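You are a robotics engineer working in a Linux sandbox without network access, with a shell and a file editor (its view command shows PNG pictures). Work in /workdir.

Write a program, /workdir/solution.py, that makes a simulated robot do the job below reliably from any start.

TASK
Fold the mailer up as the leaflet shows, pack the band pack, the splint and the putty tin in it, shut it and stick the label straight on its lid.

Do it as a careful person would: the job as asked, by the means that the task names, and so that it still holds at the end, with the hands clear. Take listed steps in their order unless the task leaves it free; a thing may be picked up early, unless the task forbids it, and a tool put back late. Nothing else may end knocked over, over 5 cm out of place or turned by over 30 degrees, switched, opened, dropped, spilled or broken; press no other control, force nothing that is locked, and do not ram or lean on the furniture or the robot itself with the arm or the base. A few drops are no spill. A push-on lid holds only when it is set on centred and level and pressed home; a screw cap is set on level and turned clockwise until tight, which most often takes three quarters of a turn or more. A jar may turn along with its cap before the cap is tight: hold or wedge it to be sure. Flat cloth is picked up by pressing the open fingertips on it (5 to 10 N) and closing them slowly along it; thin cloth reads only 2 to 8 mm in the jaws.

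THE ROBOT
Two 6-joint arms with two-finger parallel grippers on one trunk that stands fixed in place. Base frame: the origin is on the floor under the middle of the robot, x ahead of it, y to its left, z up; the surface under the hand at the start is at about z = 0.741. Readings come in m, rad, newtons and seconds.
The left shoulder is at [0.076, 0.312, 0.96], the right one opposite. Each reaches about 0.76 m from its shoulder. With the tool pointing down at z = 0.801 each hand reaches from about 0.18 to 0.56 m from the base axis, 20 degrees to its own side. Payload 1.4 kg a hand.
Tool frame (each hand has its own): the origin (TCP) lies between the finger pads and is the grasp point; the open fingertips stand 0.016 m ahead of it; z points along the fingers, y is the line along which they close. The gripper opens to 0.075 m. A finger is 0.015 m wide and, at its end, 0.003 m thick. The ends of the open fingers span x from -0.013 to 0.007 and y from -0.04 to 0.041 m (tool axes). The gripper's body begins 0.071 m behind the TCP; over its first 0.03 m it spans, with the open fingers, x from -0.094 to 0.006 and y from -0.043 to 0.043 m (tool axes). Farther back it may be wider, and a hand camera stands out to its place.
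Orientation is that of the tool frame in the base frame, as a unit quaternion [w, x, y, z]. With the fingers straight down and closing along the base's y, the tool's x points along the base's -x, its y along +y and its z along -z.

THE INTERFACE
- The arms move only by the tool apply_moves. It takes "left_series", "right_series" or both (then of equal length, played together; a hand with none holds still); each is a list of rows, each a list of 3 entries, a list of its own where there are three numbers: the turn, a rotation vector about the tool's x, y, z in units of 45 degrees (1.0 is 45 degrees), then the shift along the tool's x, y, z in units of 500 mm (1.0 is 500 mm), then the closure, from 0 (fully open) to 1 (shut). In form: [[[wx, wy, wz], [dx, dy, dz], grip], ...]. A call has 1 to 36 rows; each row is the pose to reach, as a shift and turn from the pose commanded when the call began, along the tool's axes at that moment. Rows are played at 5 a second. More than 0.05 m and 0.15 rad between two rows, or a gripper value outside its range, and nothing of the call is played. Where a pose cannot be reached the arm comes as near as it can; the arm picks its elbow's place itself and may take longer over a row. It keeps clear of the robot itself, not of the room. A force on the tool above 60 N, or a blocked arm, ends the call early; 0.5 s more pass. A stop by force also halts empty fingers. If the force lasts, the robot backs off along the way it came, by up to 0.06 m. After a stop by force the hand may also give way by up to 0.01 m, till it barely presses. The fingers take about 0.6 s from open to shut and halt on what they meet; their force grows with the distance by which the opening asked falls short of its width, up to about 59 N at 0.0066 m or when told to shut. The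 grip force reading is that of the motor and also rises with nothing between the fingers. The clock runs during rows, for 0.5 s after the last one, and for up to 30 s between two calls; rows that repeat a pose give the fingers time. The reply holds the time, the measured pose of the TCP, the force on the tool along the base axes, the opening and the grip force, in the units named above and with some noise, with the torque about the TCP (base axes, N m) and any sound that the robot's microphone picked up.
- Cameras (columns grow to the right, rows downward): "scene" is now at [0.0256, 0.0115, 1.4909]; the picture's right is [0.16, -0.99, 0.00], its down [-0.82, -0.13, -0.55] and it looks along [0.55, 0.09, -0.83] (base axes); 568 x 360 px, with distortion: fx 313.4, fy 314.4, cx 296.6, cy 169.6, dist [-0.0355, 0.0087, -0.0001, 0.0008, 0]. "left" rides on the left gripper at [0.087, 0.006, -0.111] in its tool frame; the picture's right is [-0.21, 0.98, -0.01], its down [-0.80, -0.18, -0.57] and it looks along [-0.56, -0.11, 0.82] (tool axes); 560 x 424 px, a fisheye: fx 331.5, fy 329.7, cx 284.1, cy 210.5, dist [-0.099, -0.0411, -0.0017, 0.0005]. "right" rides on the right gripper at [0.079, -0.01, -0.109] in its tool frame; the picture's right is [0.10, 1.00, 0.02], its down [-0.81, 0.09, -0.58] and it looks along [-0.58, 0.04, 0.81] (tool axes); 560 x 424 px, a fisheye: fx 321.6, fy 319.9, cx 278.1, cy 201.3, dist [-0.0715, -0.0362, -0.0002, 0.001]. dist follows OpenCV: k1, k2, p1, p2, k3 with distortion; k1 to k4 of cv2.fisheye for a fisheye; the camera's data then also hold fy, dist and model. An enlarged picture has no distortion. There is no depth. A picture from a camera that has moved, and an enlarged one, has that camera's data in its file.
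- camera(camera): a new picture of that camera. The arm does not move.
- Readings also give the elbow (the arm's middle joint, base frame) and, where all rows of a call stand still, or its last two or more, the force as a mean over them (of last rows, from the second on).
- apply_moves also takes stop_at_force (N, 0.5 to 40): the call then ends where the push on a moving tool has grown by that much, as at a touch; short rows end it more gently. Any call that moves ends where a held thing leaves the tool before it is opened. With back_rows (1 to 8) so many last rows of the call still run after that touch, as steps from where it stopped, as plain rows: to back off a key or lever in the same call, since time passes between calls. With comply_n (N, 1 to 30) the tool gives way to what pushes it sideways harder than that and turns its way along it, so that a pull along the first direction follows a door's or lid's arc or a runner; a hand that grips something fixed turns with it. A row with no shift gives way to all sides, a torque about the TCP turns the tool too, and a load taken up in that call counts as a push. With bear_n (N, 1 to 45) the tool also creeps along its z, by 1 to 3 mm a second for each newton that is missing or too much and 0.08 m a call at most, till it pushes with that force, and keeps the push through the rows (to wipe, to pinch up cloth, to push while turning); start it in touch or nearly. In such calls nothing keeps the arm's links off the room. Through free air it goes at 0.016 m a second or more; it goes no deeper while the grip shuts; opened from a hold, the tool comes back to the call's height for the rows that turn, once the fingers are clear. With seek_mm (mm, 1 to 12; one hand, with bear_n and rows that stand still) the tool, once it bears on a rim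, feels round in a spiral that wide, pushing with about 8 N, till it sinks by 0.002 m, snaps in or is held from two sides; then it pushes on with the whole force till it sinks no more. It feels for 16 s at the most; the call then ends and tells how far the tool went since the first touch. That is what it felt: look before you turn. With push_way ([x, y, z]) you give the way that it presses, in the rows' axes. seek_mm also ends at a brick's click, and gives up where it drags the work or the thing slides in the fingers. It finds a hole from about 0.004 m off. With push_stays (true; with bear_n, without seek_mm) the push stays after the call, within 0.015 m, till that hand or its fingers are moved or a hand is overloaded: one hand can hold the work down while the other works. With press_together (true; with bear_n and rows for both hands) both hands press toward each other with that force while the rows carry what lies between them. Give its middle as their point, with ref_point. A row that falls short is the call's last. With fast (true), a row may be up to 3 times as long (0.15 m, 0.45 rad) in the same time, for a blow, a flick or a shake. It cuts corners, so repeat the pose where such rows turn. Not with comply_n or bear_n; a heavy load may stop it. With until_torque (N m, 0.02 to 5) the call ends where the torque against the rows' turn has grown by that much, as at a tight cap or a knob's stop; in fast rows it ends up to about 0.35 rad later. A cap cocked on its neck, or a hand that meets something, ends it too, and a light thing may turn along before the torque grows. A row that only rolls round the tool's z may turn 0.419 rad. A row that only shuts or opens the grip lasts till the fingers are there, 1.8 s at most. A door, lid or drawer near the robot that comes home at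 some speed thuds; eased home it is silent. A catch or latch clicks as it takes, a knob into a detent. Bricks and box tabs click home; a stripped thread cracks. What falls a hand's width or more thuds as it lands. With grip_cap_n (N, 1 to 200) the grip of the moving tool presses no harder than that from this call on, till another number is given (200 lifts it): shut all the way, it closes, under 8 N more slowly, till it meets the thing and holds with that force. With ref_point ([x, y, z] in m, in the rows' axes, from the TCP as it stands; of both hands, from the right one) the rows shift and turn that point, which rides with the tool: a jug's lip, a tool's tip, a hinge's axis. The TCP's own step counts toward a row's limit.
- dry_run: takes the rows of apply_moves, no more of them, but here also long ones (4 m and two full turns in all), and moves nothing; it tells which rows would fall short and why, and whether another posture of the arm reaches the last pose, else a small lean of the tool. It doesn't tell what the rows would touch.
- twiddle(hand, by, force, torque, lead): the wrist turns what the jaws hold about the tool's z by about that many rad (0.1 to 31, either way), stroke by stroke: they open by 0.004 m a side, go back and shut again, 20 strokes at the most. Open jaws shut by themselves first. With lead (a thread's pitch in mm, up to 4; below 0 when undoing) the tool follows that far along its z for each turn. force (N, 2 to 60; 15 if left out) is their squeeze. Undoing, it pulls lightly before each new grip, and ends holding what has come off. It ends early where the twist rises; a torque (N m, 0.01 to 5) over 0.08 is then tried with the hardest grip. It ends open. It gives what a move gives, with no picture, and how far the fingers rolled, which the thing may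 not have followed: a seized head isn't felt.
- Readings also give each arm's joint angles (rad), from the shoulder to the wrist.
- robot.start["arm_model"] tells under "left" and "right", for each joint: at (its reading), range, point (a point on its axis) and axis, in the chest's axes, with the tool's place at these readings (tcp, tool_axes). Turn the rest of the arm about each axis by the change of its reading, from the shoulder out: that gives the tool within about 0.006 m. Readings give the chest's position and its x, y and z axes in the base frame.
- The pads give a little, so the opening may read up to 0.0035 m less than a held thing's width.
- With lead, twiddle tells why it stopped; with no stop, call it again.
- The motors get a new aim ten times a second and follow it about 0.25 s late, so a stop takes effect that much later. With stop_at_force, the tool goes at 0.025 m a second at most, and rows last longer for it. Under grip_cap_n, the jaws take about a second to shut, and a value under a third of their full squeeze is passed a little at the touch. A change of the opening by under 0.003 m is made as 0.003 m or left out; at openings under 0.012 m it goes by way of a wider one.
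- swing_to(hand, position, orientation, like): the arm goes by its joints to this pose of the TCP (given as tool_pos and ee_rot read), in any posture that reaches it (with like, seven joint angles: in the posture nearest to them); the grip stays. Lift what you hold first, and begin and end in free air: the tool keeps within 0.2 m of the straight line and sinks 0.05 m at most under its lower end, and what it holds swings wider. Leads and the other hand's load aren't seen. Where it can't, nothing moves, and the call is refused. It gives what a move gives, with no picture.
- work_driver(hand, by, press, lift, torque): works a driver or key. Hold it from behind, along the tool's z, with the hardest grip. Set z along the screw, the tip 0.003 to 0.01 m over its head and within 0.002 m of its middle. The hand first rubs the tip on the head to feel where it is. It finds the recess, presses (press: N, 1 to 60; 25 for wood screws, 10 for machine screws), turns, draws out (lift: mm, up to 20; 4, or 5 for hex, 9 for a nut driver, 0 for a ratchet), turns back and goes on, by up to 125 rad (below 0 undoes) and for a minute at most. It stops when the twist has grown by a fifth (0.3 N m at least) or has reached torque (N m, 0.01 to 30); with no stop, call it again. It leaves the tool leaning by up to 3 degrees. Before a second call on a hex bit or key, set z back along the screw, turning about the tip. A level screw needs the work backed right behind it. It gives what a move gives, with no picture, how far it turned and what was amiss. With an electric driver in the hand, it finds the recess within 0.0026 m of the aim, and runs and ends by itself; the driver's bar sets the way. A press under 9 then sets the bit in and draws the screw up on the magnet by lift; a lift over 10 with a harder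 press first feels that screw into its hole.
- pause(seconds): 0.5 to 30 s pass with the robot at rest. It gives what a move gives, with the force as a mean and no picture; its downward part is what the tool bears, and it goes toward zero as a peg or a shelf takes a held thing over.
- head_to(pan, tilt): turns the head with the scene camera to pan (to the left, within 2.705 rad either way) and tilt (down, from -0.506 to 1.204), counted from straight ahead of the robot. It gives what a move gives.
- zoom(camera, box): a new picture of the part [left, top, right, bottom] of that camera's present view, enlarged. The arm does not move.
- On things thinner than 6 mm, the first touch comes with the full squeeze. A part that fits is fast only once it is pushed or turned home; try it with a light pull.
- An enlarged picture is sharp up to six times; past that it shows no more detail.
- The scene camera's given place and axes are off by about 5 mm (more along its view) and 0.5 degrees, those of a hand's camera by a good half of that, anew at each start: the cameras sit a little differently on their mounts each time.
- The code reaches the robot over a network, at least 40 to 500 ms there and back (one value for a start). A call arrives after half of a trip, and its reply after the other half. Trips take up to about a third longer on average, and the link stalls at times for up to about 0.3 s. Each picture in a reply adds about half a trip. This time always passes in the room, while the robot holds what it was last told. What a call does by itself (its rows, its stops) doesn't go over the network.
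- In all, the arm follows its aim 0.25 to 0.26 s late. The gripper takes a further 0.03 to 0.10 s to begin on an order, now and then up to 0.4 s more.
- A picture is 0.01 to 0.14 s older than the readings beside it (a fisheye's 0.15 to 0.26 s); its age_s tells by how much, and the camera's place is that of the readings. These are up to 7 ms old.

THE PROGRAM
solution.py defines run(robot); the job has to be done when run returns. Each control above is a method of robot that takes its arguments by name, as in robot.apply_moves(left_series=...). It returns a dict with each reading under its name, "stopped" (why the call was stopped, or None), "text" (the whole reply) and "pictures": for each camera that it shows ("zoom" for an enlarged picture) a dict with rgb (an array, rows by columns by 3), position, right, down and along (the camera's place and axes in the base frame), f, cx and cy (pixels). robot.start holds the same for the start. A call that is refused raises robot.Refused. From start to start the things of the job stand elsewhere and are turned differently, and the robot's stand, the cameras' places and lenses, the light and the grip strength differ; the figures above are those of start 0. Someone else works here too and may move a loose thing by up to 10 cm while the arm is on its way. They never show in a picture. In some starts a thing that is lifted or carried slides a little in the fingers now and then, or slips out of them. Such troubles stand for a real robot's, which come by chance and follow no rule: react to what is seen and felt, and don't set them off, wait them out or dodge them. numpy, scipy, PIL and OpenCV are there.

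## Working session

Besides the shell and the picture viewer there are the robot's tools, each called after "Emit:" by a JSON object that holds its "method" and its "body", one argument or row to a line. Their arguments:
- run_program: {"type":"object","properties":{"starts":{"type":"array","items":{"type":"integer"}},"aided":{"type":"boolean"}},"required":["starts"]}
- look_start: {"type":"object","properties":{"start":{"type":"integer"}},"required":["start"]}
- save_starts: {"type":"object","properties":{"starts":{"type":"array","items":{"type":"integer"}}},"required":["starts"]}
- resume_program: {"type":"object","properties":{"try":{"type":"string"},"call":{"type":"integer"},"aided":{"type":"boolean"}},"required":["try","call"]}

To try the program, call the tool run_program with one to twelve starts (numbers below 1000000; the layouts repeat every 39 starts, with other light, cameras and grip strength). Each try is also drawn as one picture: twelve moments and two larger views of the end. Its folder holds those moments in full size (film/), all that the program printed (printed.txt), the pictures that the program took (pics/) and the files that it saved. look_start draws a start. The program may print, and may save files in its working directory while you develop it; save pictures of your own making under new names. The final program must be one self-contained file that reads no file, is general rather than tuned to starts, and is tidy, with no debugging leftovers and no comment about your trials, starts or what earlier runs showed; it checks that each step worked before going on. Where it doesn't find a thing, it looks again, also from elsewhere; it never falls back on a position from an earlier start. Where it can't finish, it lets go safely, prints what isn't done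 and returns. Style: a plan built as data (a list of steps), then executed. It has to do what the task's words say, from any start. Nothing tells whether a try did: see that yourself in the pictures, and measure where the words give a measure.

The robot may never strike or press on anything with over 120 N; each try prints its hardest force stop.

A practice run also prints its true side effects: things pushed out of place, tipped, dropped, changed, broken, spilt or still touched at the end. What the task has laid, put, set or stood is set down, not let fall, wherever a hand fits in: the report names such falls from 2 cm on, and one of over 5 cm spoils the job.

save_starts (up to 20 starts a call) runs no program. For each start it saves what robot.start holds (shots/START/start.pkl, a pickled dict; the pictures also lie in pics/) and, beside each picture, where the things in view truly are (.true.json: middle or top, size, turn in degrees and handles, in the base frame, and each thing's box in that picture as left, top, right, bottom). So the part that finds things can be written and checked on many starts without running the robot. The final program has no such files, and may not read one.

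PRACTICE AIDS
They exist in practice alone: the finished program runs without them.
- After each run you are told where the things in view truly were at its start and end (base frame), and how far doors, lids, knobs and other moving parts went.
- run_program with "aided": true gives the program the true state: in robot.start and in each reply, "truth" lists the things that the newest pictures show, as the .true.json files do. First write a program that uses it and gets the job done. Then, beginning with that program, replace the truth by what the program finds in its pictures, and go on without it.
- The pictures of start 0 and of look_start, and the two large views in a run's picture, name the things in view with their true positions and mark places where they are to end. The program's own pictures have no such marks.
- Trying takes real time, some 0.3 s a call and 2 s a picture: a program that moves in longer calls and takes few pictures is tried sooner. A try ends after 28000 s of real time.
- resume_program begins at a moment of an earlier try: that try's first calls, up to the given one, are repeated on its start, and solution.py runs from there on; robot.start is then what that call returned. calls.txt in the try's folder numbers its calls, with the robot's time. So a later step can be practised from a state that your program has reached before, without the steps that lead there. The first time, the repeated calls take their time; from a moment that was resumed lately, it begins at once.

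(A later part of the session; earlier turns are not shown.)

```bash
cd /workdir && sh l.sh 3 0.8
```

```text
   plan z+4+0-8 x+8+0+4; z+4+0-8 x+8+0+4; z+3+2-8 x+8+0+3; z+4+4-7 x+8-1+4;
[7s] held: r tip[35.5 -7.2 -2.6] F[ 1.3 -0.1 19.7] o0  M[450, 119, 736] -84 t0 | 
   plan z-1+1-9 x+6+6+0;
[13s] 24 to 3: l tip[-125.8  131.6    5.3] F[-5.5  2.6  4.6] o0  M[450, 119, 736] -84 t0 | 
[15s] 24 to 4: l tip[-82.2 101.1   8.4] F[ 0.4 -2.4  2.1] o0  M[449, 118, 736] -84 t0 | 
[17s] 24 to 6: l tip[-75.1  66.3   8.8] F[-0.4  2.5 -1.2] o0  M[449, 118, 736] -84 t0 | 
[18s] 24 to 9: l tip[-81.7  47.8  23. ] F[ 0.9  4.6 -2.7] o0  M[449, 118, 736] -84 t0 | 
[22s] 24 to 11: l tip[-165.   121.5   46.5] F[ 0.4 -2.1  1. ] o0  M[449, 118, 736] -84 t0 | 
   plan z+2+0-9 x+9+0+2; z+2+0-9 x+9+0+2; z+1+1-9 x+9+0+1; z+2+3-8 x+9+0+2;
[25s] 12 to 3: l tip[-123.1  130.9    3.3] F[-0.  -5.9  1.2] o0  M[449, 118, 736] -84 t0 | 
[28s] 12 to 4: l tip[-89.4  86.8   7. ] F[-3.3  6.2  3.4] o0  M[444, 117, 736] -82 t0 | 
[29s] 12 to 6: l tip[-87.5  57.8   6. ] F[0.8 1.  1.3] o0  M[444, 117, 736] -82 t0 | 
[31s] 12 to 9: l tip[-93.1  23.9   6. ] F[ 0.3  2.4 -1.1] o0  M[444, 117, 736] -82 t0 | 
[35s] 12 to 11: l tip[-165.4  121.8   45.7] F[ 1.3 -3.7  0.1] o0  M[444, 117, 736] -82 t0 | 
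   plan z+5+0-7 x+7+0+5; z+4+0-8 x+8+0+4; z+5+2-7 x+8-1+5; z+6+3-6 x+7-1+6;
[39s] 35 to 3: l tip[-119.7  130.8    5.4] F[-3.3  4.6  1.4] o0  M[444, 117, 736] -82 t0 | 
[41s] 35 to 4: l tip[-63.5  90.6  12.2] F[-0.4  1.1 -0.2] o0  M[444, 117, 736] -82 t0 | 
[43s] 35 to 6: l tip[-67.2  81.6  22.7] F[-0.2 -0.9  0.6] o0  M[444, 117, 736] -82 t0 | 
[44s] 35 to 9: l tip[-73.2  62.9  39.6] F[ 0.   2.4 -1.2] o0  M[444, 117, 736] -82 t0 | 
[48s] 35 to 11: l tip[-163.7  119.9   41.8] F[ 0.3  0.2 -0.9] o0  M[444, 117, 736] -82 t0 | 
   plan z+5+0-7 x+7+0+5; z+4+0-8 x+8+0+4; z+4+0-8 x+8+0+4; z+4+0-8 x+8+0+4; z+5+0-7 x+7+0+5; z+6+0-6 x+6+0+6; z+6-2-6 x+7+1+6; z+6-2-6 x+7+1+6; z+6-2-6 x+7+1+6; z+6-2-6 x+7+1+6; z+6-2-6 x+7+1+6; z+6-2-6 x+7+1+6; z+5+0-7 
[52s] sweep 3: l tip[-106.9  126.1    5.2] F[-3.5  1.5  2.9] o0  M[444, 117, 736] -82 t0 | 
[53s] sweep 5: l tip[-91.7 118.3  27.9] F[-0.5  1.7 -0.6] o0  M[444, 117, 736] -82 t0 | 
[55s] sweep 7: l tip[-91.7  97.7  54.1] F[ 1.  -7.   2.1] o0  M[444, 117, 736] -82 t0 | 
[57s] sweep 10: l tip[-91.7  50.9  58.2] F[-1.   2.1 -0.4] o0  M[444, 117, 736] -82 t0 | 
[61s] sweep 13: l tip[-172.7  107.6   39.5] F[ 0.2  0.1 -0.5] o0  M[444, 117, 736] -82 t0 | 
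```

View /workdir/tmp/m.jpg

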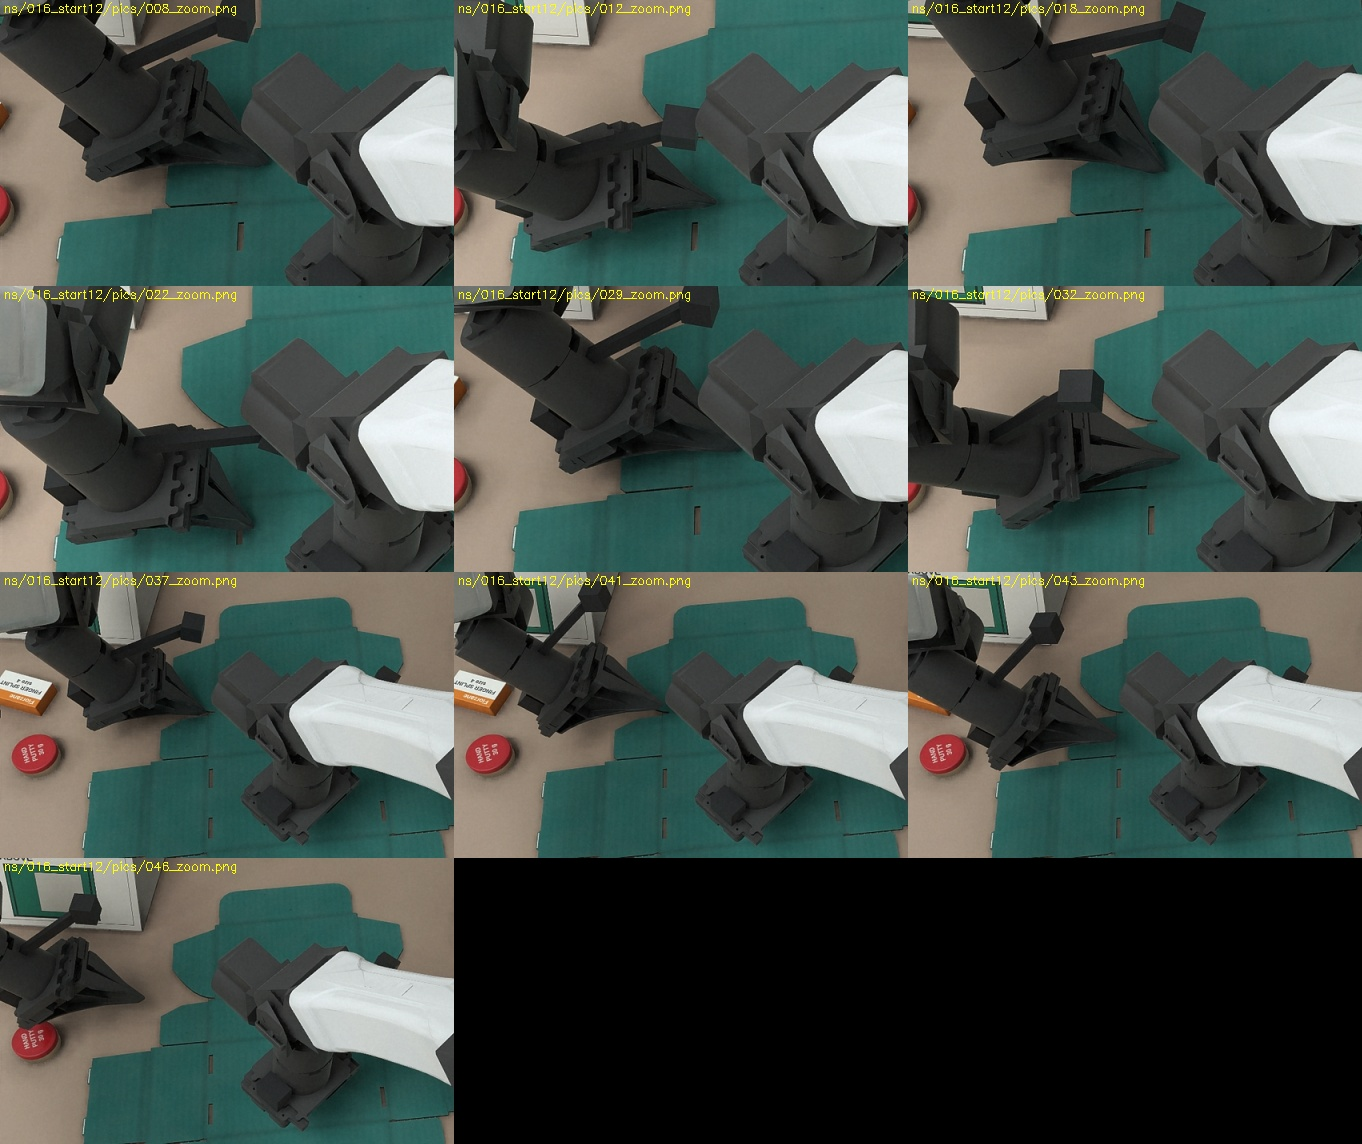

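```bash
cd /workdir && python3 - <<'E'
s=open('src/motion.py').read()
s=s.replace("[6 * MM, 2.5 * MM, 0]","[8 * MM, 2.5 * MM, 0]")
open('src/motion.py','w').write(s)
s=open('src/core.py').read()
s=s.replace("TIP = np.array([0, 0, 15.5])","TIP = np.array([-1, 0, 16])")
open('src/core.py','w').write(s)
E
cat > exp/e9.py <<'E'
FAKE=False
def arcpt(hinge,out,r,a,dz=0):
    return np.array(hinge,float)+r*(math.cos(a*DEG)*np.array(out)+math.sin(a*DEG)*EZ)+dz*EZ
def run(robot):
    b=stored_bench(robot);rig=b.rig;h='left';s=-1;first=True
    for tilt,X,push,top in ((12,110,8,55),(0,116,8,55),(24,110,8,55)):
        sync(b)
        def lk(a,t=tilt):
            R=rot(EX*a*DEG*0.4)
            return both(near(2,R@[-s*math.sin(t*DEG),0,-math.cos(t*DEG)],9 if a==0 else 16),near(1,R@EY*s,14,True),near(0,-s*EX,60))
        wo=tuple(PANELS)[1:]
        def F(a): return -push*(rot(EX*a*DEG)@EY)
        ts=[Touch((s*X,128,20),like=lk(0)),Touch((s*X,128,0),EZ,like=lk(0)),Touch((s*X,128,0),EZ,force=-3*EZ,like=lk(0)),Touch((s*X,128,0),EZ,force=-1*EZ,like=lk(0)),Touch((s*X,117,0),EZ,force=-1*EZ,like=lk(0)),Touch((s*X,123,0),EZ,force=F(0)-EZ,like=lk(0))]
        ts+=[Touch(arcpt((s*X,61.5,0),EY,62,a),EZ,{'back':a},F(a),lk(a),wo) for a in np.linspace(0,top,6)[1:]]
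        ts+=[Touch(arcpt((s*(X+5),61.5,0),EY,66,top-15),EZ,{'back':top},(0,0,0),lk(top),wo),Touch(arcpt((s*165,61.5,0),EY,72,top-15),EZ,{'back':top},(0,0,0),lk(top),wo)]
        P=b.plan(h,ts);show(b,P[::3])
        if first: b.hold('right',(30,0),ts,P,like=near(2,[-0.3,0.2,-1],40));state(b,'held','right');show(b,[b.arms['right'].at]);first=False
        b.travel(h,P[0])
        for a,c in ((1,3),(3,5),(5,6),(6,8),(8,11),(11,13)):
            b.stroke(h,ts[a:c],P[a:c],0.05);state(b,f'{tilt} to {c}',h)
            if c in (11,): shot(b,(-100,110,20),60)
        if TRUE_ANGLES['back']>8 or FAKE: break
    else: return
    if FAKE: TRUE_ANGLES['back']=16
    sync(b);a0=b.angles['back']
    def lk(a): return both(near(2,[-s*0.7,-0.45*min(1,max(0,(a-20)/40)),-0.7],25),near(0,[-s*0.7,0,0.7],60))
    wo=('left wing','left back ear')
    ts=[Touch((s*170,135,30),like=lk(0),without=wo),Touch((s*125,128,3),EZ,like=lk(0),without=wo),Touch((s*96,124,3),EZ,like=lk(0),without=tuple(PANELS)[1:])]
    ts+=[on_panel('back',s*88,122,{'back':a},like=lk(a),without=tuple(PANELS)[1:] if a<70 else wo) for a in (15,30,45,60,75,90,105)]
    ts+=[on_panel('back',s*x,124,{'back':a},like=lk(a),without=tuple(PANELS)[1:]) for a,x in ((80,92),(55,100),(45,175))]
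    P=b.plan(h,ts);show(b,P)
    b.travel(h,P[0])
    for a,c in ((1,3),(3,5),(5,7),(7,10),(10,13)):
        b.stroke(h,ts[a:c],P[a:c]);state(b,f'sweep {c}',h)
        if c in (3,7,10,13): shot(b,(-60,80,60),90)
E
sh b.sh e9; N=100 python3 tools/fake.py 12
```

```text
 B~16
[27s] sweep 13: l tip[-175.   110.3   41.1] F[0.7 0.  0.4] o0  M[450, 119, 736] -84 t0 | B~16
 cpu 0.3041846752166748
```

Emit:
{"method": "run_program", "body": {
  "starts": [12],
  "aided": true
}}

```text
start 12: the program ran to its end; ended at 49 s after 26 calls; force stops 0; side effects: kit box is still touched; picture: runs/017_start12/film.png
truly, at the start (base frame, m): mailer middle [0.45, 0.119, 0.736], turned -84.0 degrees; band pack middle [0.473, -0.23, 0.743], turned -16.0 degrees; mailer inside top [0.454, 0.119, 0.737], turned -84.0 degrees; splint middle [0.573, 0.466, 0.744], turned 74.0 degrees; putty tin middle [0.482, 0.424, 0.743], turned 27.0 degrees; label middle [0.66, -0.149, 0.809], turned -109.0 degrees; mailer right front ear middle [0.372, -0.017, 0.736], turned to -0.0 degrees (shut 90.0, open 0.0); mailer right wall top middle [0.468, -0.05, 0.736], turned to 0.0 degrees (shut 90.0, open 0.0); mailer right inner wall middle [0.472, -0.084, 0.736], turned to 0.0 degrees (shut 90.0, open 0.0); mailer right outer wall middle [0.464, -0.015, 0.736], turned to 0.0 degrees (shut 90.0, open 0.0); mailer front wall middle [0.358, 0.109, 0.736], turned to 0.0 degrees (shut 90.0, open 0.0); mailer right back ear middle [0.555, 0.002, 0.736], turned to 0.0 degrees (shut 90.0, open 0.0); mailer back wall middle [0.543, 0.129, 0.736], turned to -0.0 degrees (shut 90.0, open 0.0); mailer left front ear middle [0.346, 0.236, 0.736], turned to -0.0 degrees (shut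 90.0, open 0.0); mailer left inner wall middle [0.429, 0.322, 0.736], turned to 0.0 degrees (shut 90.0, open 0.0); mailer right lid wing middle [0.647, 0.024, 0.736], turned to 0.0 degrees (shut 90.0, open 0.0)
truly, at the end (base frame, m): mailer middle [0.423, 0.108, 0.736], turned -68.0 degrees; band pack middle [0.473, -0.23, 0.743], turned -16.0 degrees; mailer inside top [0.427, 0.11, 0.737], turned -68.0 degrees; splint middle [0.573, 0.466, 0.744], turned 74.0 degrees; putty tin middle [0.482, 0.424, 0.743], turned 27.0 degrees; label middle [0.66, -0.149, 0.809], turned -109.0 degrees; mailer left back ear middle [0.46, 0.261, 0.736], turned to -0.0 degrees (shut 90.0, open 0.0); mailer left lid wing middle [0.552, 0.285, 0.736], turned to 0.1 degrees (shut 90.0, open 0.0); mailer right outer wall middle [0.474, -0.017, 0.736], turned to 0.0 degrees (shut 90.0, open 0.0); mailer front wall middle [0.338, 0.073, 0.736], turned to 0.0 degrees (shut 90.0, open 0.0); mailer back wall middle [0.51, 0.144, 0.736], turned to 0.0 degrees (shut 90.0, open 0.0); mailer right front ear middle [0.387, -0.044, 0.736], turned to 0.0 degrees (shut 90.0, open 0.0); mailer right back ear middle [0.556, 0.025, 0.736], turned to 0.1 degrees (shut 90.0, open 0.0); mailer right wall top middle [0.488, -0.049, 0.736], turned to -0.0 degrees (shut 90.0, open 0.0); mailer left wall top middle [0.359, 0.266, 0.736], turned to 0.0 degrees (shut 90.0, open 0.0); mailer left outer wall middle [0.372, 0.233, 0.736], turned to -0.0 degrees (shut 90.0, open 0.0)
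truly, parts that move: mailer right front ear turns from 90 (shut) to 0 (open) degrees: -0 at the start, -0 to -0 on the way, 0 at the end; mailer right wall top turns from 90 (shut) to 0 (open) degrees: 0 at the start, 0 to 0 on the way, -0 at the end; mailer right inner wall turns from 90 (shut) to 0 (open) degrees: 0 at the start, 0 to 0 on the way, -0 at the end; mailer right outer wall turns from 90 (shut) to 0 (open) degrees: 0 at the start, 0 to 0 on the way, 0 at the end; mailer front wall turns from 90 (shut) to 0 (open) degrees: 0 at the start, 0 to 0 on the way, 0 at the end; mailer right back ear turns from 90 (shut) to 0 (open) degrees: 0 at the start, 0 to 0.1 on the way, 0.1 at the end; mailer back wall turns from 90 (shut) to 0 (open) degrees: -0 at the start, -0 to -0 on the way, 0 at the end; mailer left front ear turns from 90 (shut) to 0 (open) degrees: -0 at the start, -0 to -0 on the way, 0 at the end
```

```bash
cd /workdir && sh l.sh 3 0.8
```

```text
   plan z+2+0-9 x+9+0+2; z+2+0-9 x+9+0+2; z+2+0-9 x+9+0+2; z+2+3-8 x+9+0+2; z+2+3-8 x+9+0+2;
[5s] held: r tip[35.6 -4.7  0.1] F[-0.6  2.1 18.7] o0  M[450, 119, 736] -84 t0 | 
   plan z-3+2-8 x+6-6-3;
[10s] 12 to 3: l tip[-111.9  128.2    2.1] F[-0.3 -2.5  5.1] o0  M[450, 119, 736] -84 t0 | 
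[11s] 12 to 5: l tip[-111.3  127.1    3.1] F[1.3 5.3 1.1] o0  M[450, 119, 736] -84 t0 | 
[13s] 12 to 6: l tip[-111.3  100.8    5.1] F[-1.3 -1.5  5.1] o0  M[446, 118, 736] -81 t0 | 
[15s] 12 to 8: l tip[-113.1   67.4    5.7] F[-0.2  7.6 -0.7] o0  M[445, 118, 736] -81 t0 | 
[16s] 12 to 11: l tip[-116.7   28.9    5.6] F[-0.2  1.1 -1.1] o0  M[445, 117, 736] -81 t0 | 
[20s] 12 to 13: l tip[-164.2  117.    51.5] F[ 0.4  0.5 -0.3] o0  M[445, 117, 736] -81 t0 | 
   plan z+0+0-9 x+9+0+0; z+0+0-9 x+9+0+0; z+0+0-9 x+9+0+0; z+0+2-9 x+9+0+0; z+0+4-8 x+9+0+0;
[24s] 0 to 3: l tip[-115.7  126.     0.8] F[-0.4 -5.9  4.8] o0  M[445, 117, 736] -81 t0 | 
[25s] 0 to 5: l tip[-115.1  125.4    1.9] F[0.4 4.5 1.4] o0  M[445, 117, 736] -81 t0 | 
[27s] 0 to 6: l tip[-120.   107.1    2.4] F[-1.4  8.4  2.6] o0  M[439, 115, 736] -77 t0 | 
[29s] 0 to 8: l tip[-125.6   88.     3.8] F[-0.3  8.9  0.9] o0  M[431, 112, 736] -73 t0 | 
[31s] 0 to 11: l tip[-128.1   22.8    5.9] F[ 0.2  3.2 -2.7] o0  M[430, 112, 736] -72 t0 | 
[35s] 0 to 13: l tip[-166.   116.5   45.4] F[ 0.7 -0.5  0.3] o0  M[430, 112, 736] -72 t0 | 
   plan z+4+0-8 x+8+0+4; z+4+0-8 x+8+0+4; z+4+0-8 x+8+0+4; z+3+2-8 x+8+0+3; z+4+4-7 x+8-1+4;
[38s] 24 to 3: l tip[-110.7  127.5    3.3] F[ 1.  -3.1  3. ] o0  M[430, 112, 736] -72 t0 | 
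[40s] 24 to 5: l tip[-109.1  125.4    4.2] F[1.  3.6 0.8] o0  M[430, 112, 736] -72 t0 | 
[42s] 24 to 6: l tip[-110.8  113.4    4.5] F[-0.5  4.4  2. ] o0  M[428, 111, 736] -71 t0 | 
[43s] 24 to 8: l tip[-112.9   71.8    6.4] F[0.8 4.4 0.8] o0  M[424, 108, 736] -68 t0 | 
[44s] 24 to 11: l tip[-123.5   33.5    6.9] F[ 0.5  2.1 -2. ] o0  M[423, 108, 736] -68 t0 | 
[48s] 24 to 13: l tip[-164.8  115.1   47.4] F[-0.3 -0.7 -1. ] o0  M[423, 108, 736] -68 t0 | 
```

```bash
cd /workdir && python3 - <<'E'
s=open('exp/e9.py').read()
s=s.replace("((12,110,8,55),(0,116,8,55),(24,110,8,55))","((0,116,8,50),(0,116,11,50),(12,110,8,50))")
s=s.replace("def F(a): return -push*(rot(EX*a*DEG)@EY)","def F(a): return -push*EY*(1-a/120)+EZ*(3 if a else 0)")
s=s.replace("(30,0),ts,P,like=near(2,[-0.3,0.2,-1],40)","(-60,-20),ts,P,like=near(2,[-0.5,0.2,-1],40)")
open('exp/e9.py','w').write(s)
E
sh b.sh e9; N=100 python3 tools/fake.py 12
```

```text
 B~16
[30s] sweep 13: l tip[-175.   110.3   41.1] F[0.7 0.  0.4] o0  M[450, 119, 736] -84 t0 | B~16
 cpu 0.2942812442779541
```

Emit:
{"method": "run_program", "body": {
  "starts": [12],
  "aided": true
}}

```text
start 12: the program ran to its end; ended at 51 s after 26 calls; force stops 0; side effects: kit box is still touched; picture: runs/018_start12/film.png
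truly, at the start (base frame, m): mailer middle [0.45, 0.119, 0.736], turned -84.0 degrees; band pack middle [0.473, -0.23, 0.743], turned -16.0 degrees; mailer inside top [0.454, 0.119, 0.737], turned -84.0 degrees; splint middle [0.573, 0.466, 0.744], turned 74.0 degrees; putty tin middle [0.482, 0.424, 0.743], turned 27.0 degrees; label middle [0.66, -0.149, 0.809], turned -109.0 degrees; mailer right front ear middle [0.372, -0.017, 0.736], turned to -0.0 degrees (shut 90.0, open 0.0); mailer right wall top middle [0.468, -0.05, 0.736], turned to 0.0 degrees (shut 90.0, open 0.0); mailer right inner wall middle [0.472, -0.084, 0.736], turned to 0.0 degrees (shut 90.0, open 0.0); mailer right outer wall middle [0.464, -0.015, 0.736], turned to 0.0 degrees (shut 90.0, open 0.0); mailer front wall middle [0.358, 0.109, 0.736], turned to 0.0 degrees (shut 90.0, open 0.0); mailer right back ear middle [0.555, 0.002, 0.736], turned to 0.0 degrees (shut 90.0, open 0.0); mailer back wall middle [0.543, 0.129, 0.736], turned to -0.0 degrees (shut 90.0, open 0.0); mailer left front ear middle [0.346, 0.236, 0.736], turned to -0.0 degrees (shut 90.0, open 0.0); mailer left inner wall middle [0.429, 0.322, 0.736], turned to 0.0 degrees (shut 90.0, open 0.0); mailer right lid wing middle [0.647, 0.024, 0.736], turned to 0.0 degrees (shut 90.0, open 0.0)
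truly, at the end (base frame, m): mailer middle [0.447, 0.119, 0.736], turned -83.0 degrees; band pack middle [0.473, -0.23, 0.743], turned -16.0 degrees; mailer inside top [0.451, 0.119, 0.737], turned -83.0 degrees; splint middle [0.573, 0.466, 0.744], turned 74.0 degrees; putty tin middle [0.482, 0.424, 0.743], turned 27.0 degrees; label middle [0.66, -0.149, 0.809], turned -109.0 degrees; mailer left back ear middle [0.522, 0.257, 0.736], turned to 0.0 degrees (shut 90.0, open 0.0); mailer front wall middle [0.355, 0.107, 0.736], turned to 0.0 degrees (shut 90.0, open 0.0); mailer left outer wall middle [0.43, 0.253, 0.736], turned to 0.0 degrees (shut 90.0, open 0.0); mailer left lid wing middle [0.616, 0.257, 0.736], turned to 0.6 degrees (shut 90.0, open 0.0); mailer left front ear middle [0.34, 0.233, 0.736], turned to 0.0 degrees (shut 90.0, open 0.0); mailer left wall top middle [0.425, 0.287, 0.736], turned to -0.0 degrees (shut 90.0, open 0.0); mailer back wall middle [0.54, 0.131, 0.736], turned to -0.0 degrees (shut 90.0, open 0.0); mailer left inner wall middle [0.421, 0.321, 0.736], turned to -0.0 degrees (shut 90.0, open 0.0); mailer right outer wall middle [0.464, -0.015, 0.736], turned to 0.1 degrees (shut 90.0, open 0.0); mailer lid middle [0.63, 0.142, 0.736], turned to 0.0 degrees (shut 90.0, open 0.0)
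truly, parts that move: mailer right front ear turns from 90 (shut) to 0 (open) degrees: -0 at the start, -0 to -0 on the way, 0 at the end; mailer right wall top turns from 90 (shut) to 0 (open) degrees: 0 at the start, 0 to 0 on the way, 0 at the end; mailer right inner wall turns from 90 (shut) to 0 (open) degrees: 0 at the start, 0 to 0 on the way, 0 at the end; mailer right outer wall turns from 90 (shut) to 0 (open) degrees: 0 at the start, 0 to 0.1 on the way, 0.1 at the end; mailer front wall turns from 90 (shut) to 0 (open) degrees: 0 at the start, 0 to 0 on the way, 0 at the end; mailer right back ear turns from 90 (shut) to 0 (open) degrees: 0 at the start, 0 to 0 on the way, 0 at the end; mailer back wall turns from 90 (shut) to 0 (open) degrees: -0 at the start, -0 to 12.8 on the way, -0 at the end; mailer left front ear turns from 90 (shut) to 0 (open) degrees: -0 at the start, -0 to -0 on the way, 0 at the end
```

```bash
cd /workdir && sh l.sh 3 0.8
```

```text
   plan z+0+0-9 x+9+0+0; z+0+0-9 x+9+0+0; z+0+0-9 x+9+0+0; z+0+2-9 x+9+0+0; z+0+4-8 x+9+0+0;
[8s] held: r tip[-52.  -30.4  -5.3] F[-1.3  1.7 19.3] o0  M[450, 119, 736] -84 t0 | 
   plan z-3+1-8 x+6+6-1;
[13s] 0 to 3: l tip[-116.7  127.5    0.6] F[-0.2 -4.1  3.1] o0  M[450, 119, 736] -84 t0 | 
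[14s] 0 to 5: l tip[-116.3  126.8    1.8] F[0.8 5.  2.7] o0  M[450, 119, 736] -84 t0 | 
[17s] 0 to 6: l tip[-116.2  120.1    1.5] F[ 0.  11.7  0.6] o0  M[450, 119, 736] -84 t0 | 
[18s] 0 to 8: l tip[-114.4   80.9    9.6] F[-0.3  3.7 -1.4] o0  M[450, 119, 736] -84 t0 | 
[20s] 0 to 11: l tip[-112.9   78.    39.3] F[-0.3 -1.1  0.3] o0  M[450, 119, 736] -84 t0 | 
[23s] 0 to 13: l tip[-164.4  121.1   44. ] F[ 0.3 -1.4  0.2] o0  M[450, 119, 736] -84 t0 | 
   plan z+0+0-9 x+9+0+0; z+0+0-9 x+9+0+0; z+0+0-9 x+9+0+0; z+0+2-9 x+9+0+0; z+0+4-8 x+9+0+0;
[26s] 0 to 3: l tip[-118.   127.1    1.6] F[0.8 2.5 4.5] o0  M[450, 119, 736] -84 t0 | 
[28s] 0 to 5: l tip[-117.3  125.8    1.8] F[0.4 4.4 1.6] o0  M[450, 119, 736] -84 t0 | 
[30s] 0 to 6: l tip[-118.9  115.1    0.7] F[-1.5  8.6  3.1] o0  M[448, 119, 736] -83 t0 | 
[32s] 0 to 8: l tip[-119.4  112.2   17. ] F[-0.5 12.3 -3.3] o0  M[447, 119, 736] -83 t0 | B=13 Lbe=7
[34s] 0 to 11: l tip[-112.7   62.8   32.9] F[-0.   1.8 -0.2] o0  M[447, 119, 736] -83 t0 | 
[38s] 0 to 13: l tip[-165.3  121.3   44.4] F[ 0.6 -1.4  0.2] o0  M[447, 119, 736] -83 t0 | 
   plan z+2+0-9 x+9+0+2; z+2+0-9 x+9+0+2; z+2+0-9 x+9+0+2; z+2+3-8 x+9+0+2; z+2+3-8 x+9+0+2;
[41s] 12 to 3: l tip[-113.   127.6    2. ] F[-0.3 -3.7  4.9] o0  M[447, 119, 736] -83 t0 | 
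[42s] 12 to 5: l tip[-112.   127.1    3. ] F[-0.9  4.4  1.6] o0  M[447, 119, 736] -83 t0 | 
[44s] 12 to 6: l tip[-112.   119.1    3.6] F[-1.   9.9 -0.2] o0  M[447, 119, 736] -83 t0 | 
[46s] 12 to 8: l tip[-104.4   73.1   16. ] F[-0.8  3.5 -0.4] o0  M[447, 119, 736] -83 t0 | 
[48s] 12 to 11: l tip[-102.    77.5   43.6] F[ 0.6  2.6 -1.9] o0  M[447, 119, 736] -83 t0 | 
[51s] 12 to 13: l tip[-164.2  120.2   45.5] F[ 0.2 -1.3 -0.1] o0  M[447, 119, 736] -83 t0 | 
```

```bash
cd /workdir && cat > exp/e10.py <<'E'
FAKE=False
def run(robot):
    b=stored_bench(robot);rig=b.rig;h='left';s=-1;arm=b.arms[h]
    def orient(kind,t,side=0):
        R=axes(-EZ,-EX) if kind!='flush' else axes(-EZ,EY)
        return rot(EX*t*DEG)@rot(-EY*side*DEG)@R
    def P(R,g,y,z,F=(0,0,0)):
        half=(1-g)*37.5
        C=np.array([(x,yy,16) for x in (-9,7) for yy in ((-2.5,2.5) if g==1 else (-half,-half-2.5))])*MM
        W=C@R.T;k=np.argmin(W[:,2]-1e-3*W[:,1])
        T=b.mailer@pose(R,np.array([-70,y,z])*MM-[W[k,0],W[:,1].max(),W[:,2].min()])
        return (pushing(h,T,b.mailer[:3,:3]@np.array(F,float)),g)
    first=True
    for kind,t,side,g,push in [('y',0,0,1,9),('y',10,0,1,9),('y',20,0,1,9),('y',-10,0,1,9),('y',10,24,1,9),('y',0,0,0.6,9),('y',10,0,0.6,9),('y',25,0,0.6,9),('y',10,24,0.6,9),('y',10,0,1,14)]:
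        sync(b);R=orient(kind,t,side)
        if first: b.hold('right',(-20,35),(),np.array([P(R,1,-130,0)[0]]),like=near(2,[-0.8,0.2,-1],30),force=22);first=False
        b.travel(h,P(R,g,-129,15)[0],g)
        rig.move({h:[P(R,g,-129,0),P(R,g,-129,0,(0,0,-3))]},0.06);z0=b.tip(h)[2];f0=arm.force[2]
        rig.move({h:[P(R,g,-129,0,(0,0,-1)),P(R,g,-120,0,(0,0,-1)),P(R,g,-124.5,0,(0,push,-1.5))]},0.08)
        o=f'{kind} t{t} side{side} g{g} P{push}: land {z0:.1f}/{f0:.0f}N edge {b.tip(h)[1:]} F{(b.mailer[:3,:3].T@arm.force)[1:]} :'
        T=P(R,g,-124.5,10,(0,push,4))
        rig.play({h:[(arm.to_read(T[0]),g)]},fast=True)
        for k in range(7):
            o+=f" ({TRUE_ANGLES['front']:.1f} z{b.tip(h)[2]-z0-63*math.sin(TRUE_ANGLES['front']*DEG):.1f} f{arm.force[2]:.0f})"
            if TRUE_ANGLES['front']<1.5 and b.tip(h)[2]-z0>6: break
            rig.wait(0.5)
        rig.move({h:[P(R,g,-128,14),P(R,g,-132,20)]},0.2)
        log(o,tstr(rig.reply))
        if TRUE_ANGLES['front']>0.7:
            rig.move({h:[P(R,1,-132,35),P(R,1,-110,35),P(R,1,-112,3,(0,0,-8))]});rig.wait(3);rig.move({h:[P(R,1,-112,35)]});log('flattened',tstr(rig.reply))
E
sh b.sh e10; N=100 python3 tools/fake.py 12
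```

```text
ide0 g1 P14: land -3.5/0N edge [-34.   42.2] F[0.  0.4] : (0.0 z66.7 f0) M[450, 119, 736] -84 t0 | 
 cpu 0.23251032829284668
```

Emit:
{"method": "run_program", "body": {
  "starts": [12],
  "aided": true
}}

```text
start 12: the program ran to its end; ended at 102 s after 62 calls; force stops 0; side effects: kit box is still touched; picture: runs/019_start12/film.png
truly, at the start (base frame, m): mailer middle [0.45, 0.119, 0.736], turned -84.0 degrees; band pack middle [0.473, -0.23, 0.743], turned -16.0 degrees; mailer inside top [0.454, 0.119, 0.737], turned -84.0 degrees; splint middle [0.573, 0.466, 0.744], turned 74.0 degrees; putty tin middle [0.482, 0.424, 0.743], turned 27.0 degrees; label middle [0.66, -0.149, 0.809], turned -109.0 degrees; mailer right front ear middle [0.372, -0.017, 0.736], turned to -0.0 degrees (shut 90.0, open 0.0); mailer right wall top middle [0.468, -0.05, 0.736], turned to 0.0 degrees (shut 90.0, open 0.0); mailer right inner wall middle [0.472, -0.084, 0.736], turned to 0.0 degrees (shut 90.0, open 0.0); mailer right outer wall middle [0.464, -0.015, 0.736], turned to 0.0 degrees (shut 90.0, open 0.0); mailer front wall middle [0.358, 0.109, 0.736], turned to 0.0 degrees (shut 90.0, open 0.0); mailer right back ear middle [0.555, 0.002, 0.736], turned to 0.0 degrees (shut 90.0, open 0.0); mailer back wall middle [0.543, 0.129, 0.736], turned to -0.0 degrees (shut 90.0, open 0.0); mailer left front ear middle [0.346, 0.236, 0.736], turned to -0.0 degrees (shut 90.0, open 0.0); mailer left inner wall middle [0.429, 0.322, 0.736], turned to 0.0 degrees (shut 90.0, open 0.0); mailer right lid wing middle [0.647, 0.024, 0.736], turned to 0.0 degrees (shut 90.0, open 0.0)
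truly, at the end (base frame, m): mailer middle [0.477, 0.115, 0.736], turned -97.0 degrees; band pack middle [0.473, -0.23, 0.743], turned -16.0 degrees; mailer inside top [0.481, 0.114, 0.737], turned -97.0 degrees; splint middle [0.573, 0.466, 0.744], turned 74.0 degrees; putty tin middle [0.482, 0.424, 0.743], turned 27.0 degrees; label middle [0.66, -0.149, 0.809], turned -109.0 degrees; mailer back wall middle [0.57, 0.104, 0.736], turned to 0.0 degrees (shut 90.0, open 0.0); mailer left front ear middle [0.401, 0.252, 0.736], turned to 0.0 degrees (shut 90.0, open 0.0); mailer front wall middle [0.385, 0.126, 0.736], turned to 0.7 degrees (shut 90.0, open 0.0); mailer left outer wall middle [0.493, 0.249, 0.736], turned to 0.0 degrees (shut 90.0, open 0.0); mailer right outer wall middle [0.462, -0.019, 0.736], turned to 0.1 degrees (shut 90.0, open 0.0); mailer left back ear middle [0.583, 0.231, 0.736], turned to 0.1 degrees (shut 90.0, open 0.0); mailer right back ear middle [0.554, -0.023, 0.736], turned to 0.1 degrees (shut 90.0, open 0.0); mailer lid middle [0.661, 0.093, 0.736], turned to -0.0 degrees (shut 90.0, open 0.0); mailer left wall top middle [0.497, 0.283, 0.736], turned to -0.0 degrees (shut 90.0, open 0.0); mailer right wall top middle [0.457, -0.054, 0.736], turned to 0.0 degrees (shut 90.0, open 0.0)
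truly, parts that move: mailer right front ear turns from 90 (shut) to 0 (open) degrees: -0 at the start, -0 to -0 on the way, -0 at the end; mailer right wall top turns from 90 (shut) to 0 (open) degrees: 0 at the start, 0 to 0 on the way, 0 at the end; mailer right inner wall turns from 90 (shut) to 0 (open) degrees: 0 at the start, 0 to 0 on the way, 0 at the end; mailer right outer wall turns from 90 (shut) to 0 (open) degrees: 0 at the start, 0 to 0.1 on the way, 0.1 at the end; mailer front wall turns from 90 (shut) to 0 (open) degrees: 0 at the start, 0 to 10.2 on the way, 0.7 at the end; mailer right back ear turns from 90 (shut) to 0 (open) degrees: 0 at the start, 0 to 0.1 on the way, 0.1 at the end; mailer back wall turns from 90 (shut) to 0 (open) degrees: -0 at the start, -0 to -0 on the way, 0 at the end; mailer left front ear turns from 90 (shut) to 0 (open) degrees: -0 at the start, -0 to -0 on the way, 0 at the end
```

```bash
cd /workdir && W=300 sh l.sh 3 0.8
```

```text
y t0 side0 g1 P9: land 0.6/3N edge [-117.4    1.2] F[-6.6  0.7] : (10.2 z0.6 f-5) (10.2 z0.2 f-2) (10.2 z0.3 f-3) (10.2 z0.3 f-3) (10.2 z0.3 f-3) (10.2 z0.3 f-3) (10.2 z0.3 f-3) M[455, 117, 736] -86 t0 | 
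y t10 side0 g1 P9: land 0.8/4N edge [-117.7    2.9] F[-8.8  0.3] : (0.3 z42.7 f-0) M[459, 117, 736] -88 t0 | 
y t20 side0 g1 P9: land 0.7/8N edge [-87.1  17.6] F[ 0.3 -1.6] : (0.0 z50.2 f-2) M[461, 117, 736] -89 t0 | 
y t-10 side0 g1 P9: land 0.5/8N edge [-121.3    0.2] F[-11.1   3.7] : (-0.0 z11.6 f-3) M[465, 116, 736] -91 t0 | 
y t10 side24 g1 P9: land 3.5/7N edge [-122.1    6. ] F[-8.7  0.2] : (0.1 z62.2 f-0) M[466, 116, 736] -91 t0 | 
y t0 side0 g0.6 P9: land 3.3/5N edge [-36.9  18. ] F[-1.1  0.4] : (-0.0 z33.8 f-2) M[466, 116, 736] -91 t0 | 
y t10 side0 g0.6 P9: land 3.7/6N edge [-106.     4.1] F[-8.8  0.5] : (0.0 z28.3 f-1) M[471, 115, 736] -94 t0 | 
y t25 side0 g0.6 P9: land 7.6/5N edge [-107.7   11.3] F[-10.2   1.1] : (-0.0 z64.6 f2) M[471, 115, 736] -94 t0 | 
y t10 side24 g0.6 P9: land 6.2/5N edge [-106.5    8.6] F[-8.4  3.3] : (0.8 z55.7 f-0) M[472, 115, 736] -94 t0 | F=1
flattened M[472, 115, 736] -94 t0 | F=1
y t10 side0 g1 P14: land 0.8/4N edge [-17.6  48. ] F[ 0.2 -1.2] : (0.7 z76.1 f-0) M[477, 115, 736] -97 t0 | F=1ls: cannot access 'runs/019_start12/pics/*zoom.png': No such file or directory
```

```bash
cd /workdir && cat > exp/e10.py <<'E'
FAKE=False
def run(robot):
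    b=stored_bench(robot);rig=b.rig;h='left';s=-1;arm=b.arms[h]
    for name,E,x0,spot,L in (('front',pose(None,[-0.06,-0.1245,0]),-EX,(-45,40),63),('left inner',pose(rot(-EZ*90*DEG),[-0.2337,0,0]),EX,(-40,0),64)):
        def P(R,g,y,z,F=(0,0,0)):
            half=(1-g)*37.5
            C=np.array([(x,yy,16) for x in (-9,7) for yy in ((-2.5,2.5) if g==1 else (-half*np.sign(R[1,1]),-(half+2.5)*np.sign(R[1,1])))])*MM
            W=C@R.T
            T=b.mailer@E@pose(R,np.array([0,y,z])*MM-[0,W[:,1].max(),W[:,2].min()])
            return (pushing(h,T,(b.mailer@E)[:3,:3]@np.array(F,float)),g)
        def tip(): return apply(inverse(b.mailer@E)@arm.at,TIP)/MM
        def frc(): return (b.mailer@E)[:3,:3].T@arm.force
        def ang(): return TRUE_ANGLES[name]+(TRUE_ANGLES.get('left top',0)+2*TRUE_ANGLES.get('left outer',0) if name!='front' else 0)
        first=True
        for t,g,push in [(0,1,9),(6,1,9),(12,1,9),(12,0.6,9),(24,0.6,9),(3,1,9)]:
            sync(b);R=rot(EX*t*DEG)@axes(-EZ,x0)
            if first:
                b.travel(h,P(R,g,-5,35)[0],g)
                b.hold('right',spot,(),np.array([P(R,1,-5,0)[0]]),like=near(2,[-0.8,0.2,-1],30),force=4);first=False
                rig.move({'right':[pushing('right',b.arms['right'].at,(b.mailer@E)[:3,:3]@[0,-5,-25])]})
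            b.travel(h,P(R,g,-5,15)[0],g)
            rig.move({h:[P(R,g,-5,0),P(R,g,-5,0,(0,0,-3))]},0.06);z0=tip()[2];f0=arm.force[2]
            rig.move({h:[P(R,g,-5,0,(0,0,-1)),P(R,g,4,0,(0,0,-1)),P(R,g,3,0,(0,push,-2))]},0.08)
            o=f'{name} t{t} g{g} P{push}: land {z0:.1f}/{f0:.0f}N edge {tip()[1:]} F{frc()[1:]} :'
            for k in range(1,10):
                rig.move({h:[P(R,g,3,k*2.5,(0,push,min(k-1,3)))]},0.08)
                o+=f" ({ang():.0f} z{tip()[2]-z0-L*math.sin(ang()*DEG):.1f} f{-frc()[1]:.0f},{-frc()[2]:.0f})"
                if ang()>9 or tip()[2]-z0>18: break
            rig.move({h:[P(R,g,0,14),P(R,g,-10,20)]},0.2)
            log(o,tstr(rig.reply))
        b.let_go('right')
E
sh b.sh e10; N=100 python3 tools/fake.py 12
```

```text
.9 -0.3] F[0.7 0.4] : (0 z12.3 f-1,-0) (0 z16.9 f-1,-0) (0 z21.5 f-1,-0) M[450, 119, 736] -84 t0 | 
 cpu 0.28255748748779297
```

Emit:
{"method": "run_program", "body": {
  "starts": [12],
  "aided": true
}}

```text
start 12: the program ran to its end; ended at 153 s after 114 calls; force stops 0; side effects: the hand isn't clear of kit box; picture: runs/020_start12/film.png
truly, at the start (base frame, m): mailer middle [0.45, 0.119, 0.736], turned -84.0 degrees; band pack middle [0.473, -0.23, 0.743], turned -16.0 degrees; mailer inside top [0.454, 0.119, 0.737], turned -84.0 degrees; splint middle [0.573, 0.466, 0.744], turned 74.0 degrees; putty tin middle [0.482, 0.424, 0.743], turned 27.0 degrees; label middle [0.66, -0.149, 0.809], turned -109.0 degrees; mailer right front ear middle [0.372, -0.017, 0.736], turned to -0.0 degrees (shut 90.0, open 0.0); mailer right wall top middle [0.468, -0.05, 0.736], turned to 0.0 degrees (shut 90.0, open 0.0); mailer right inner wall middle [0.472, -0.084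, 0.736], turned to 0.0 degrees (shut 90.0, open 0.0); mailer right outer wall middle [0.464, -0.015, 0.736], turned to 0.0 degrees (shut 90.0, open 0.0); mailer front wall middle [0.358, 0.109, 0.736], turned to 0.0 degrees (shut 90.0, open 0.0); mailer right back ear middle [0.555, 0.002, 0.736], turned to 0.0 degrees (shut 90.0, open 0.0); mailer back wall middle [0.543, 0.129, 0.736], turned to -0.0 degrees (shut 90.0, open 0.0); mailer left front ear middle [0.346, 0.236, 0.736], turned to -0.0 degrees (shut 90.0, open 0.0); mailer left inner wall middle [0.429, 0.322, 0.736], turned to 0.0 degrees (shut 90.0, open 0.0); mailer right lid wing middle [0.647, 0.024, 0.736], turned to 0.0 degrees (shut 90.0, open 0.0)
truly, at the end (base frame, m): mailer middle [0.446, 0.116, 0.736], turned -84.0 degrees; band pack middle [0.473, -0.23, 0.743], turned -16.0 degrees; mailer inside top [0.45, 0.116, 0.737], turned -84.0 degrees; splint middle [0.573, 0.466, 0.744], turned 74.0 degrees; putty tin middle [0.482, 0.424, 0.743], turned 27.0 degrees; label middle [0.66, -0.149, 0.809], turned -109.0 degrees; mailer left inner wall middle [0.424, 0.319, 0.737], turned to 1.0 degrees (shut 90.0, open 0.0); mailer left wall top middle [0.427, 0.285, 0.736], turned to 0.9 degrees (shut 90.0, open 0.0); mailer front wall middle [0.353, 0.106, 0.736], turned to 0.0 degrees (shut 90.0, open 0.0); mailer back wall middle [0.538, 0.126, 0.736], turned to -0.0 degrees (shut 90.0, open 0.0); mailer left outer wall middle [0.431, 0.25, 0.736], turned to 0.2 degrees (shut 90.0, open 0.0); mailer left front ear middle [0.341, 0.233, 0.736], turned to 0.0 degrees (shut 90.0, open 0.0); mailer left back ear middle [0.523, 0.253, 0.736], turned to 0.0 degrees (shut 90.0, open 0.0); mailer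 right outer wall middle [0.46, -0.018, 0.736], turned to 0.0 degrees (shut 90.0, open 0.0); mailer right front ear middle [0.368, -0.021, 0.736], turned to 0.0 degrees (shut 90.0, open 0.0); mailer right back ear middle [0.551, -0.001, 0.736], turned to 0.0 degrees (shut 90.0, open 0.0)
truly, parts that move: mailer right front ear turns from 90 (shut) to 0 (open) degrees: -0 at the start, -0 to -0 on the way, 0 at the end; mailer right wall top turns from 90 (shut) to 0 (open) degrees: 0 at the start, 0 to 0 on the way, 0 at the end; mailer right inner wall turns from 90 (shut) to 0 (open) degrees: 0 at the start, 0 to 0 on the way, 0 at the end; mailer right outer wall turns from 90 (shut) to 0 (open) degrees: 0 at the start, 0 to 0 on the way, 0 at the end; mailer front wall turns from 90 (shut) to 0 (open) degrees: 0 at the start, 0 to 10.9 on the way, 0 at the end; mailer right back ear turns from 90 (shut) to 0 (open) degrees: 0 at the start, 0 to 0 on the way, 0 at the end; mailer back wall turns from 90 (shut) to 0 (open) degrees: -0 at the start, -0 to -0 on the way, -0 at the end; mailer left front ear turns from 90 (shut) to 0 (open) degrees: -0 at the start, -0 to -0 on the way, 0 at the end
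```

```bash
cd /workdir && W=300 sh l.sh 3 0.8
```

```text
front t0 g1 P9: land 0.1/2N edge [0.4 0.4] F[-11.6   1.6] : (0 z0.6 f8,1) (2 z0.6 f8,1) (5 z0.6 f8,1) (8 z0.4 f9,2) (10 z0.5 f8,2) M[450, 118, 736] -84 t0 | 
front t6 g1 P9: land 0.4/7N edge [0.  1.2] F[-10.4   0.4] : (0 z1.1 f8,1) (1 z1.0 f8,1) (4 z1.1 f9,1) (7 z1.1 f9,2) (9 z1.3 f8,2) M[450, 118, 736] -84 t0 | 
front t12 g1 P9: land 0.7/6N edge [0.1 1.4] F[-10.5   0. ] : (0 z0.7 f10,0) (2 z1.1 f6,4) (5 z0.9 f10,1) (8 z0.8 f11,0) (9 z1.1 f8,4) M[450, 118, 736] -84 t0 | 
front t12 g0.6 P9: land 3.7/4N edge [17.5  5.2] F[-9.8  2.7] : (1 z1.9 f9,-0) (1 z1.9 f8,3) (4 z1.7 f12,0) (7 z1.9 f9,0) (9 z1.8 f9,1) (10 z2.0 f8,4) M[450, 118, 736] -84 t0 | 
front t24 g0.6 P9: land 7.6/6N edge [15.8  8.2] F[-9.9  4.6] : (0 z0.9 f10,1) (1 z1.0 f9,2) (3 z1.3 f9,2) (6 z1.2 f10,3) (9 z0.8 f9,2) (11 z1.0 f8,2) M[450, 118, 736] -84 t0 | 
front t3 g1 P9: land 0.5/7N edge [0.8 0.6] F[-8.8  0.6] : (0 z0.3 f9,0) (2 z0.1 f8,1) (5 z0.4 f9,1) (7 z0.4 f8,3) (9 z0.6 f8,2) M[450, 118, 736] -84 t0 | 
left inner t0 g1 P9: land 1.2/2N edge [0.6 1.5] F[-7.8  3.4] : (0 z1.0 f9,-0) (2 z1.2 f8,1) (6 z1.1 f9,-0) (11 z1.2 f10,-0) M[446, 116, 736] -84 t0 | Li=1 Lt=1
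left inner t6 g1 P9: land 1.1/6N edge [0.5 2.1] F[-10.7   3.2] : (2 z-1.5 f10,0) (4 z-1.6 f8,0) (8 z-1.2 f9,2) (13 z-1.2 f9,-0) M[446, 116, 736] -84 t0 | Li=1 Lt=1
left inner t12 g1 P9: land 1.6/4N edge [0.8 2.3] F[-10.6   2.1] : (2 z-1.0 f10,1) (3 z-0.7 f9,1) (8 z-0.5 f9,2) (13 z-0.7 f9,-1) M[446, 116, 736] -84 t0 | Li=1 Lt=1
left inner t12 g0.6 P9: land 4.9/7N edge [18.3  5.3] F[-7.3  2.4] : (2 z-1.2 f10,1) (3 z-1.4 f9,1) (7 z-1.5 f9,1) (12 z-1.4 f9,-0) M[446, 116, 736] -84 t0 | Li=1 Lt=1
left inner t24 g0.6 P9: land 8.2/4N edge [17.5  9.5] F[-9.1  2.7] : (2 z-0.9 f10,0) (4 z-1.1 f9,1) (9 z-0.7 f9,1) (13 z-0.8 f9,-0) M[446, 116, 736] -84 t0 | Li=1 Lt=1
left inner t3 g1 P9: land 1.2/6N edge [0.1 1.4] F[-9.3  3. ] : (3 z-1.6 f8,1) (4 z-1.9 f9,-1) (8 z-1.8 f8,0) (14 z-1.5 f9,0) M[446, 116, 736] -84 t0 | Li=1 Lt=1ls: cannot access 'runs/020_start12/pics/*zoom.png': No such file or directory
```

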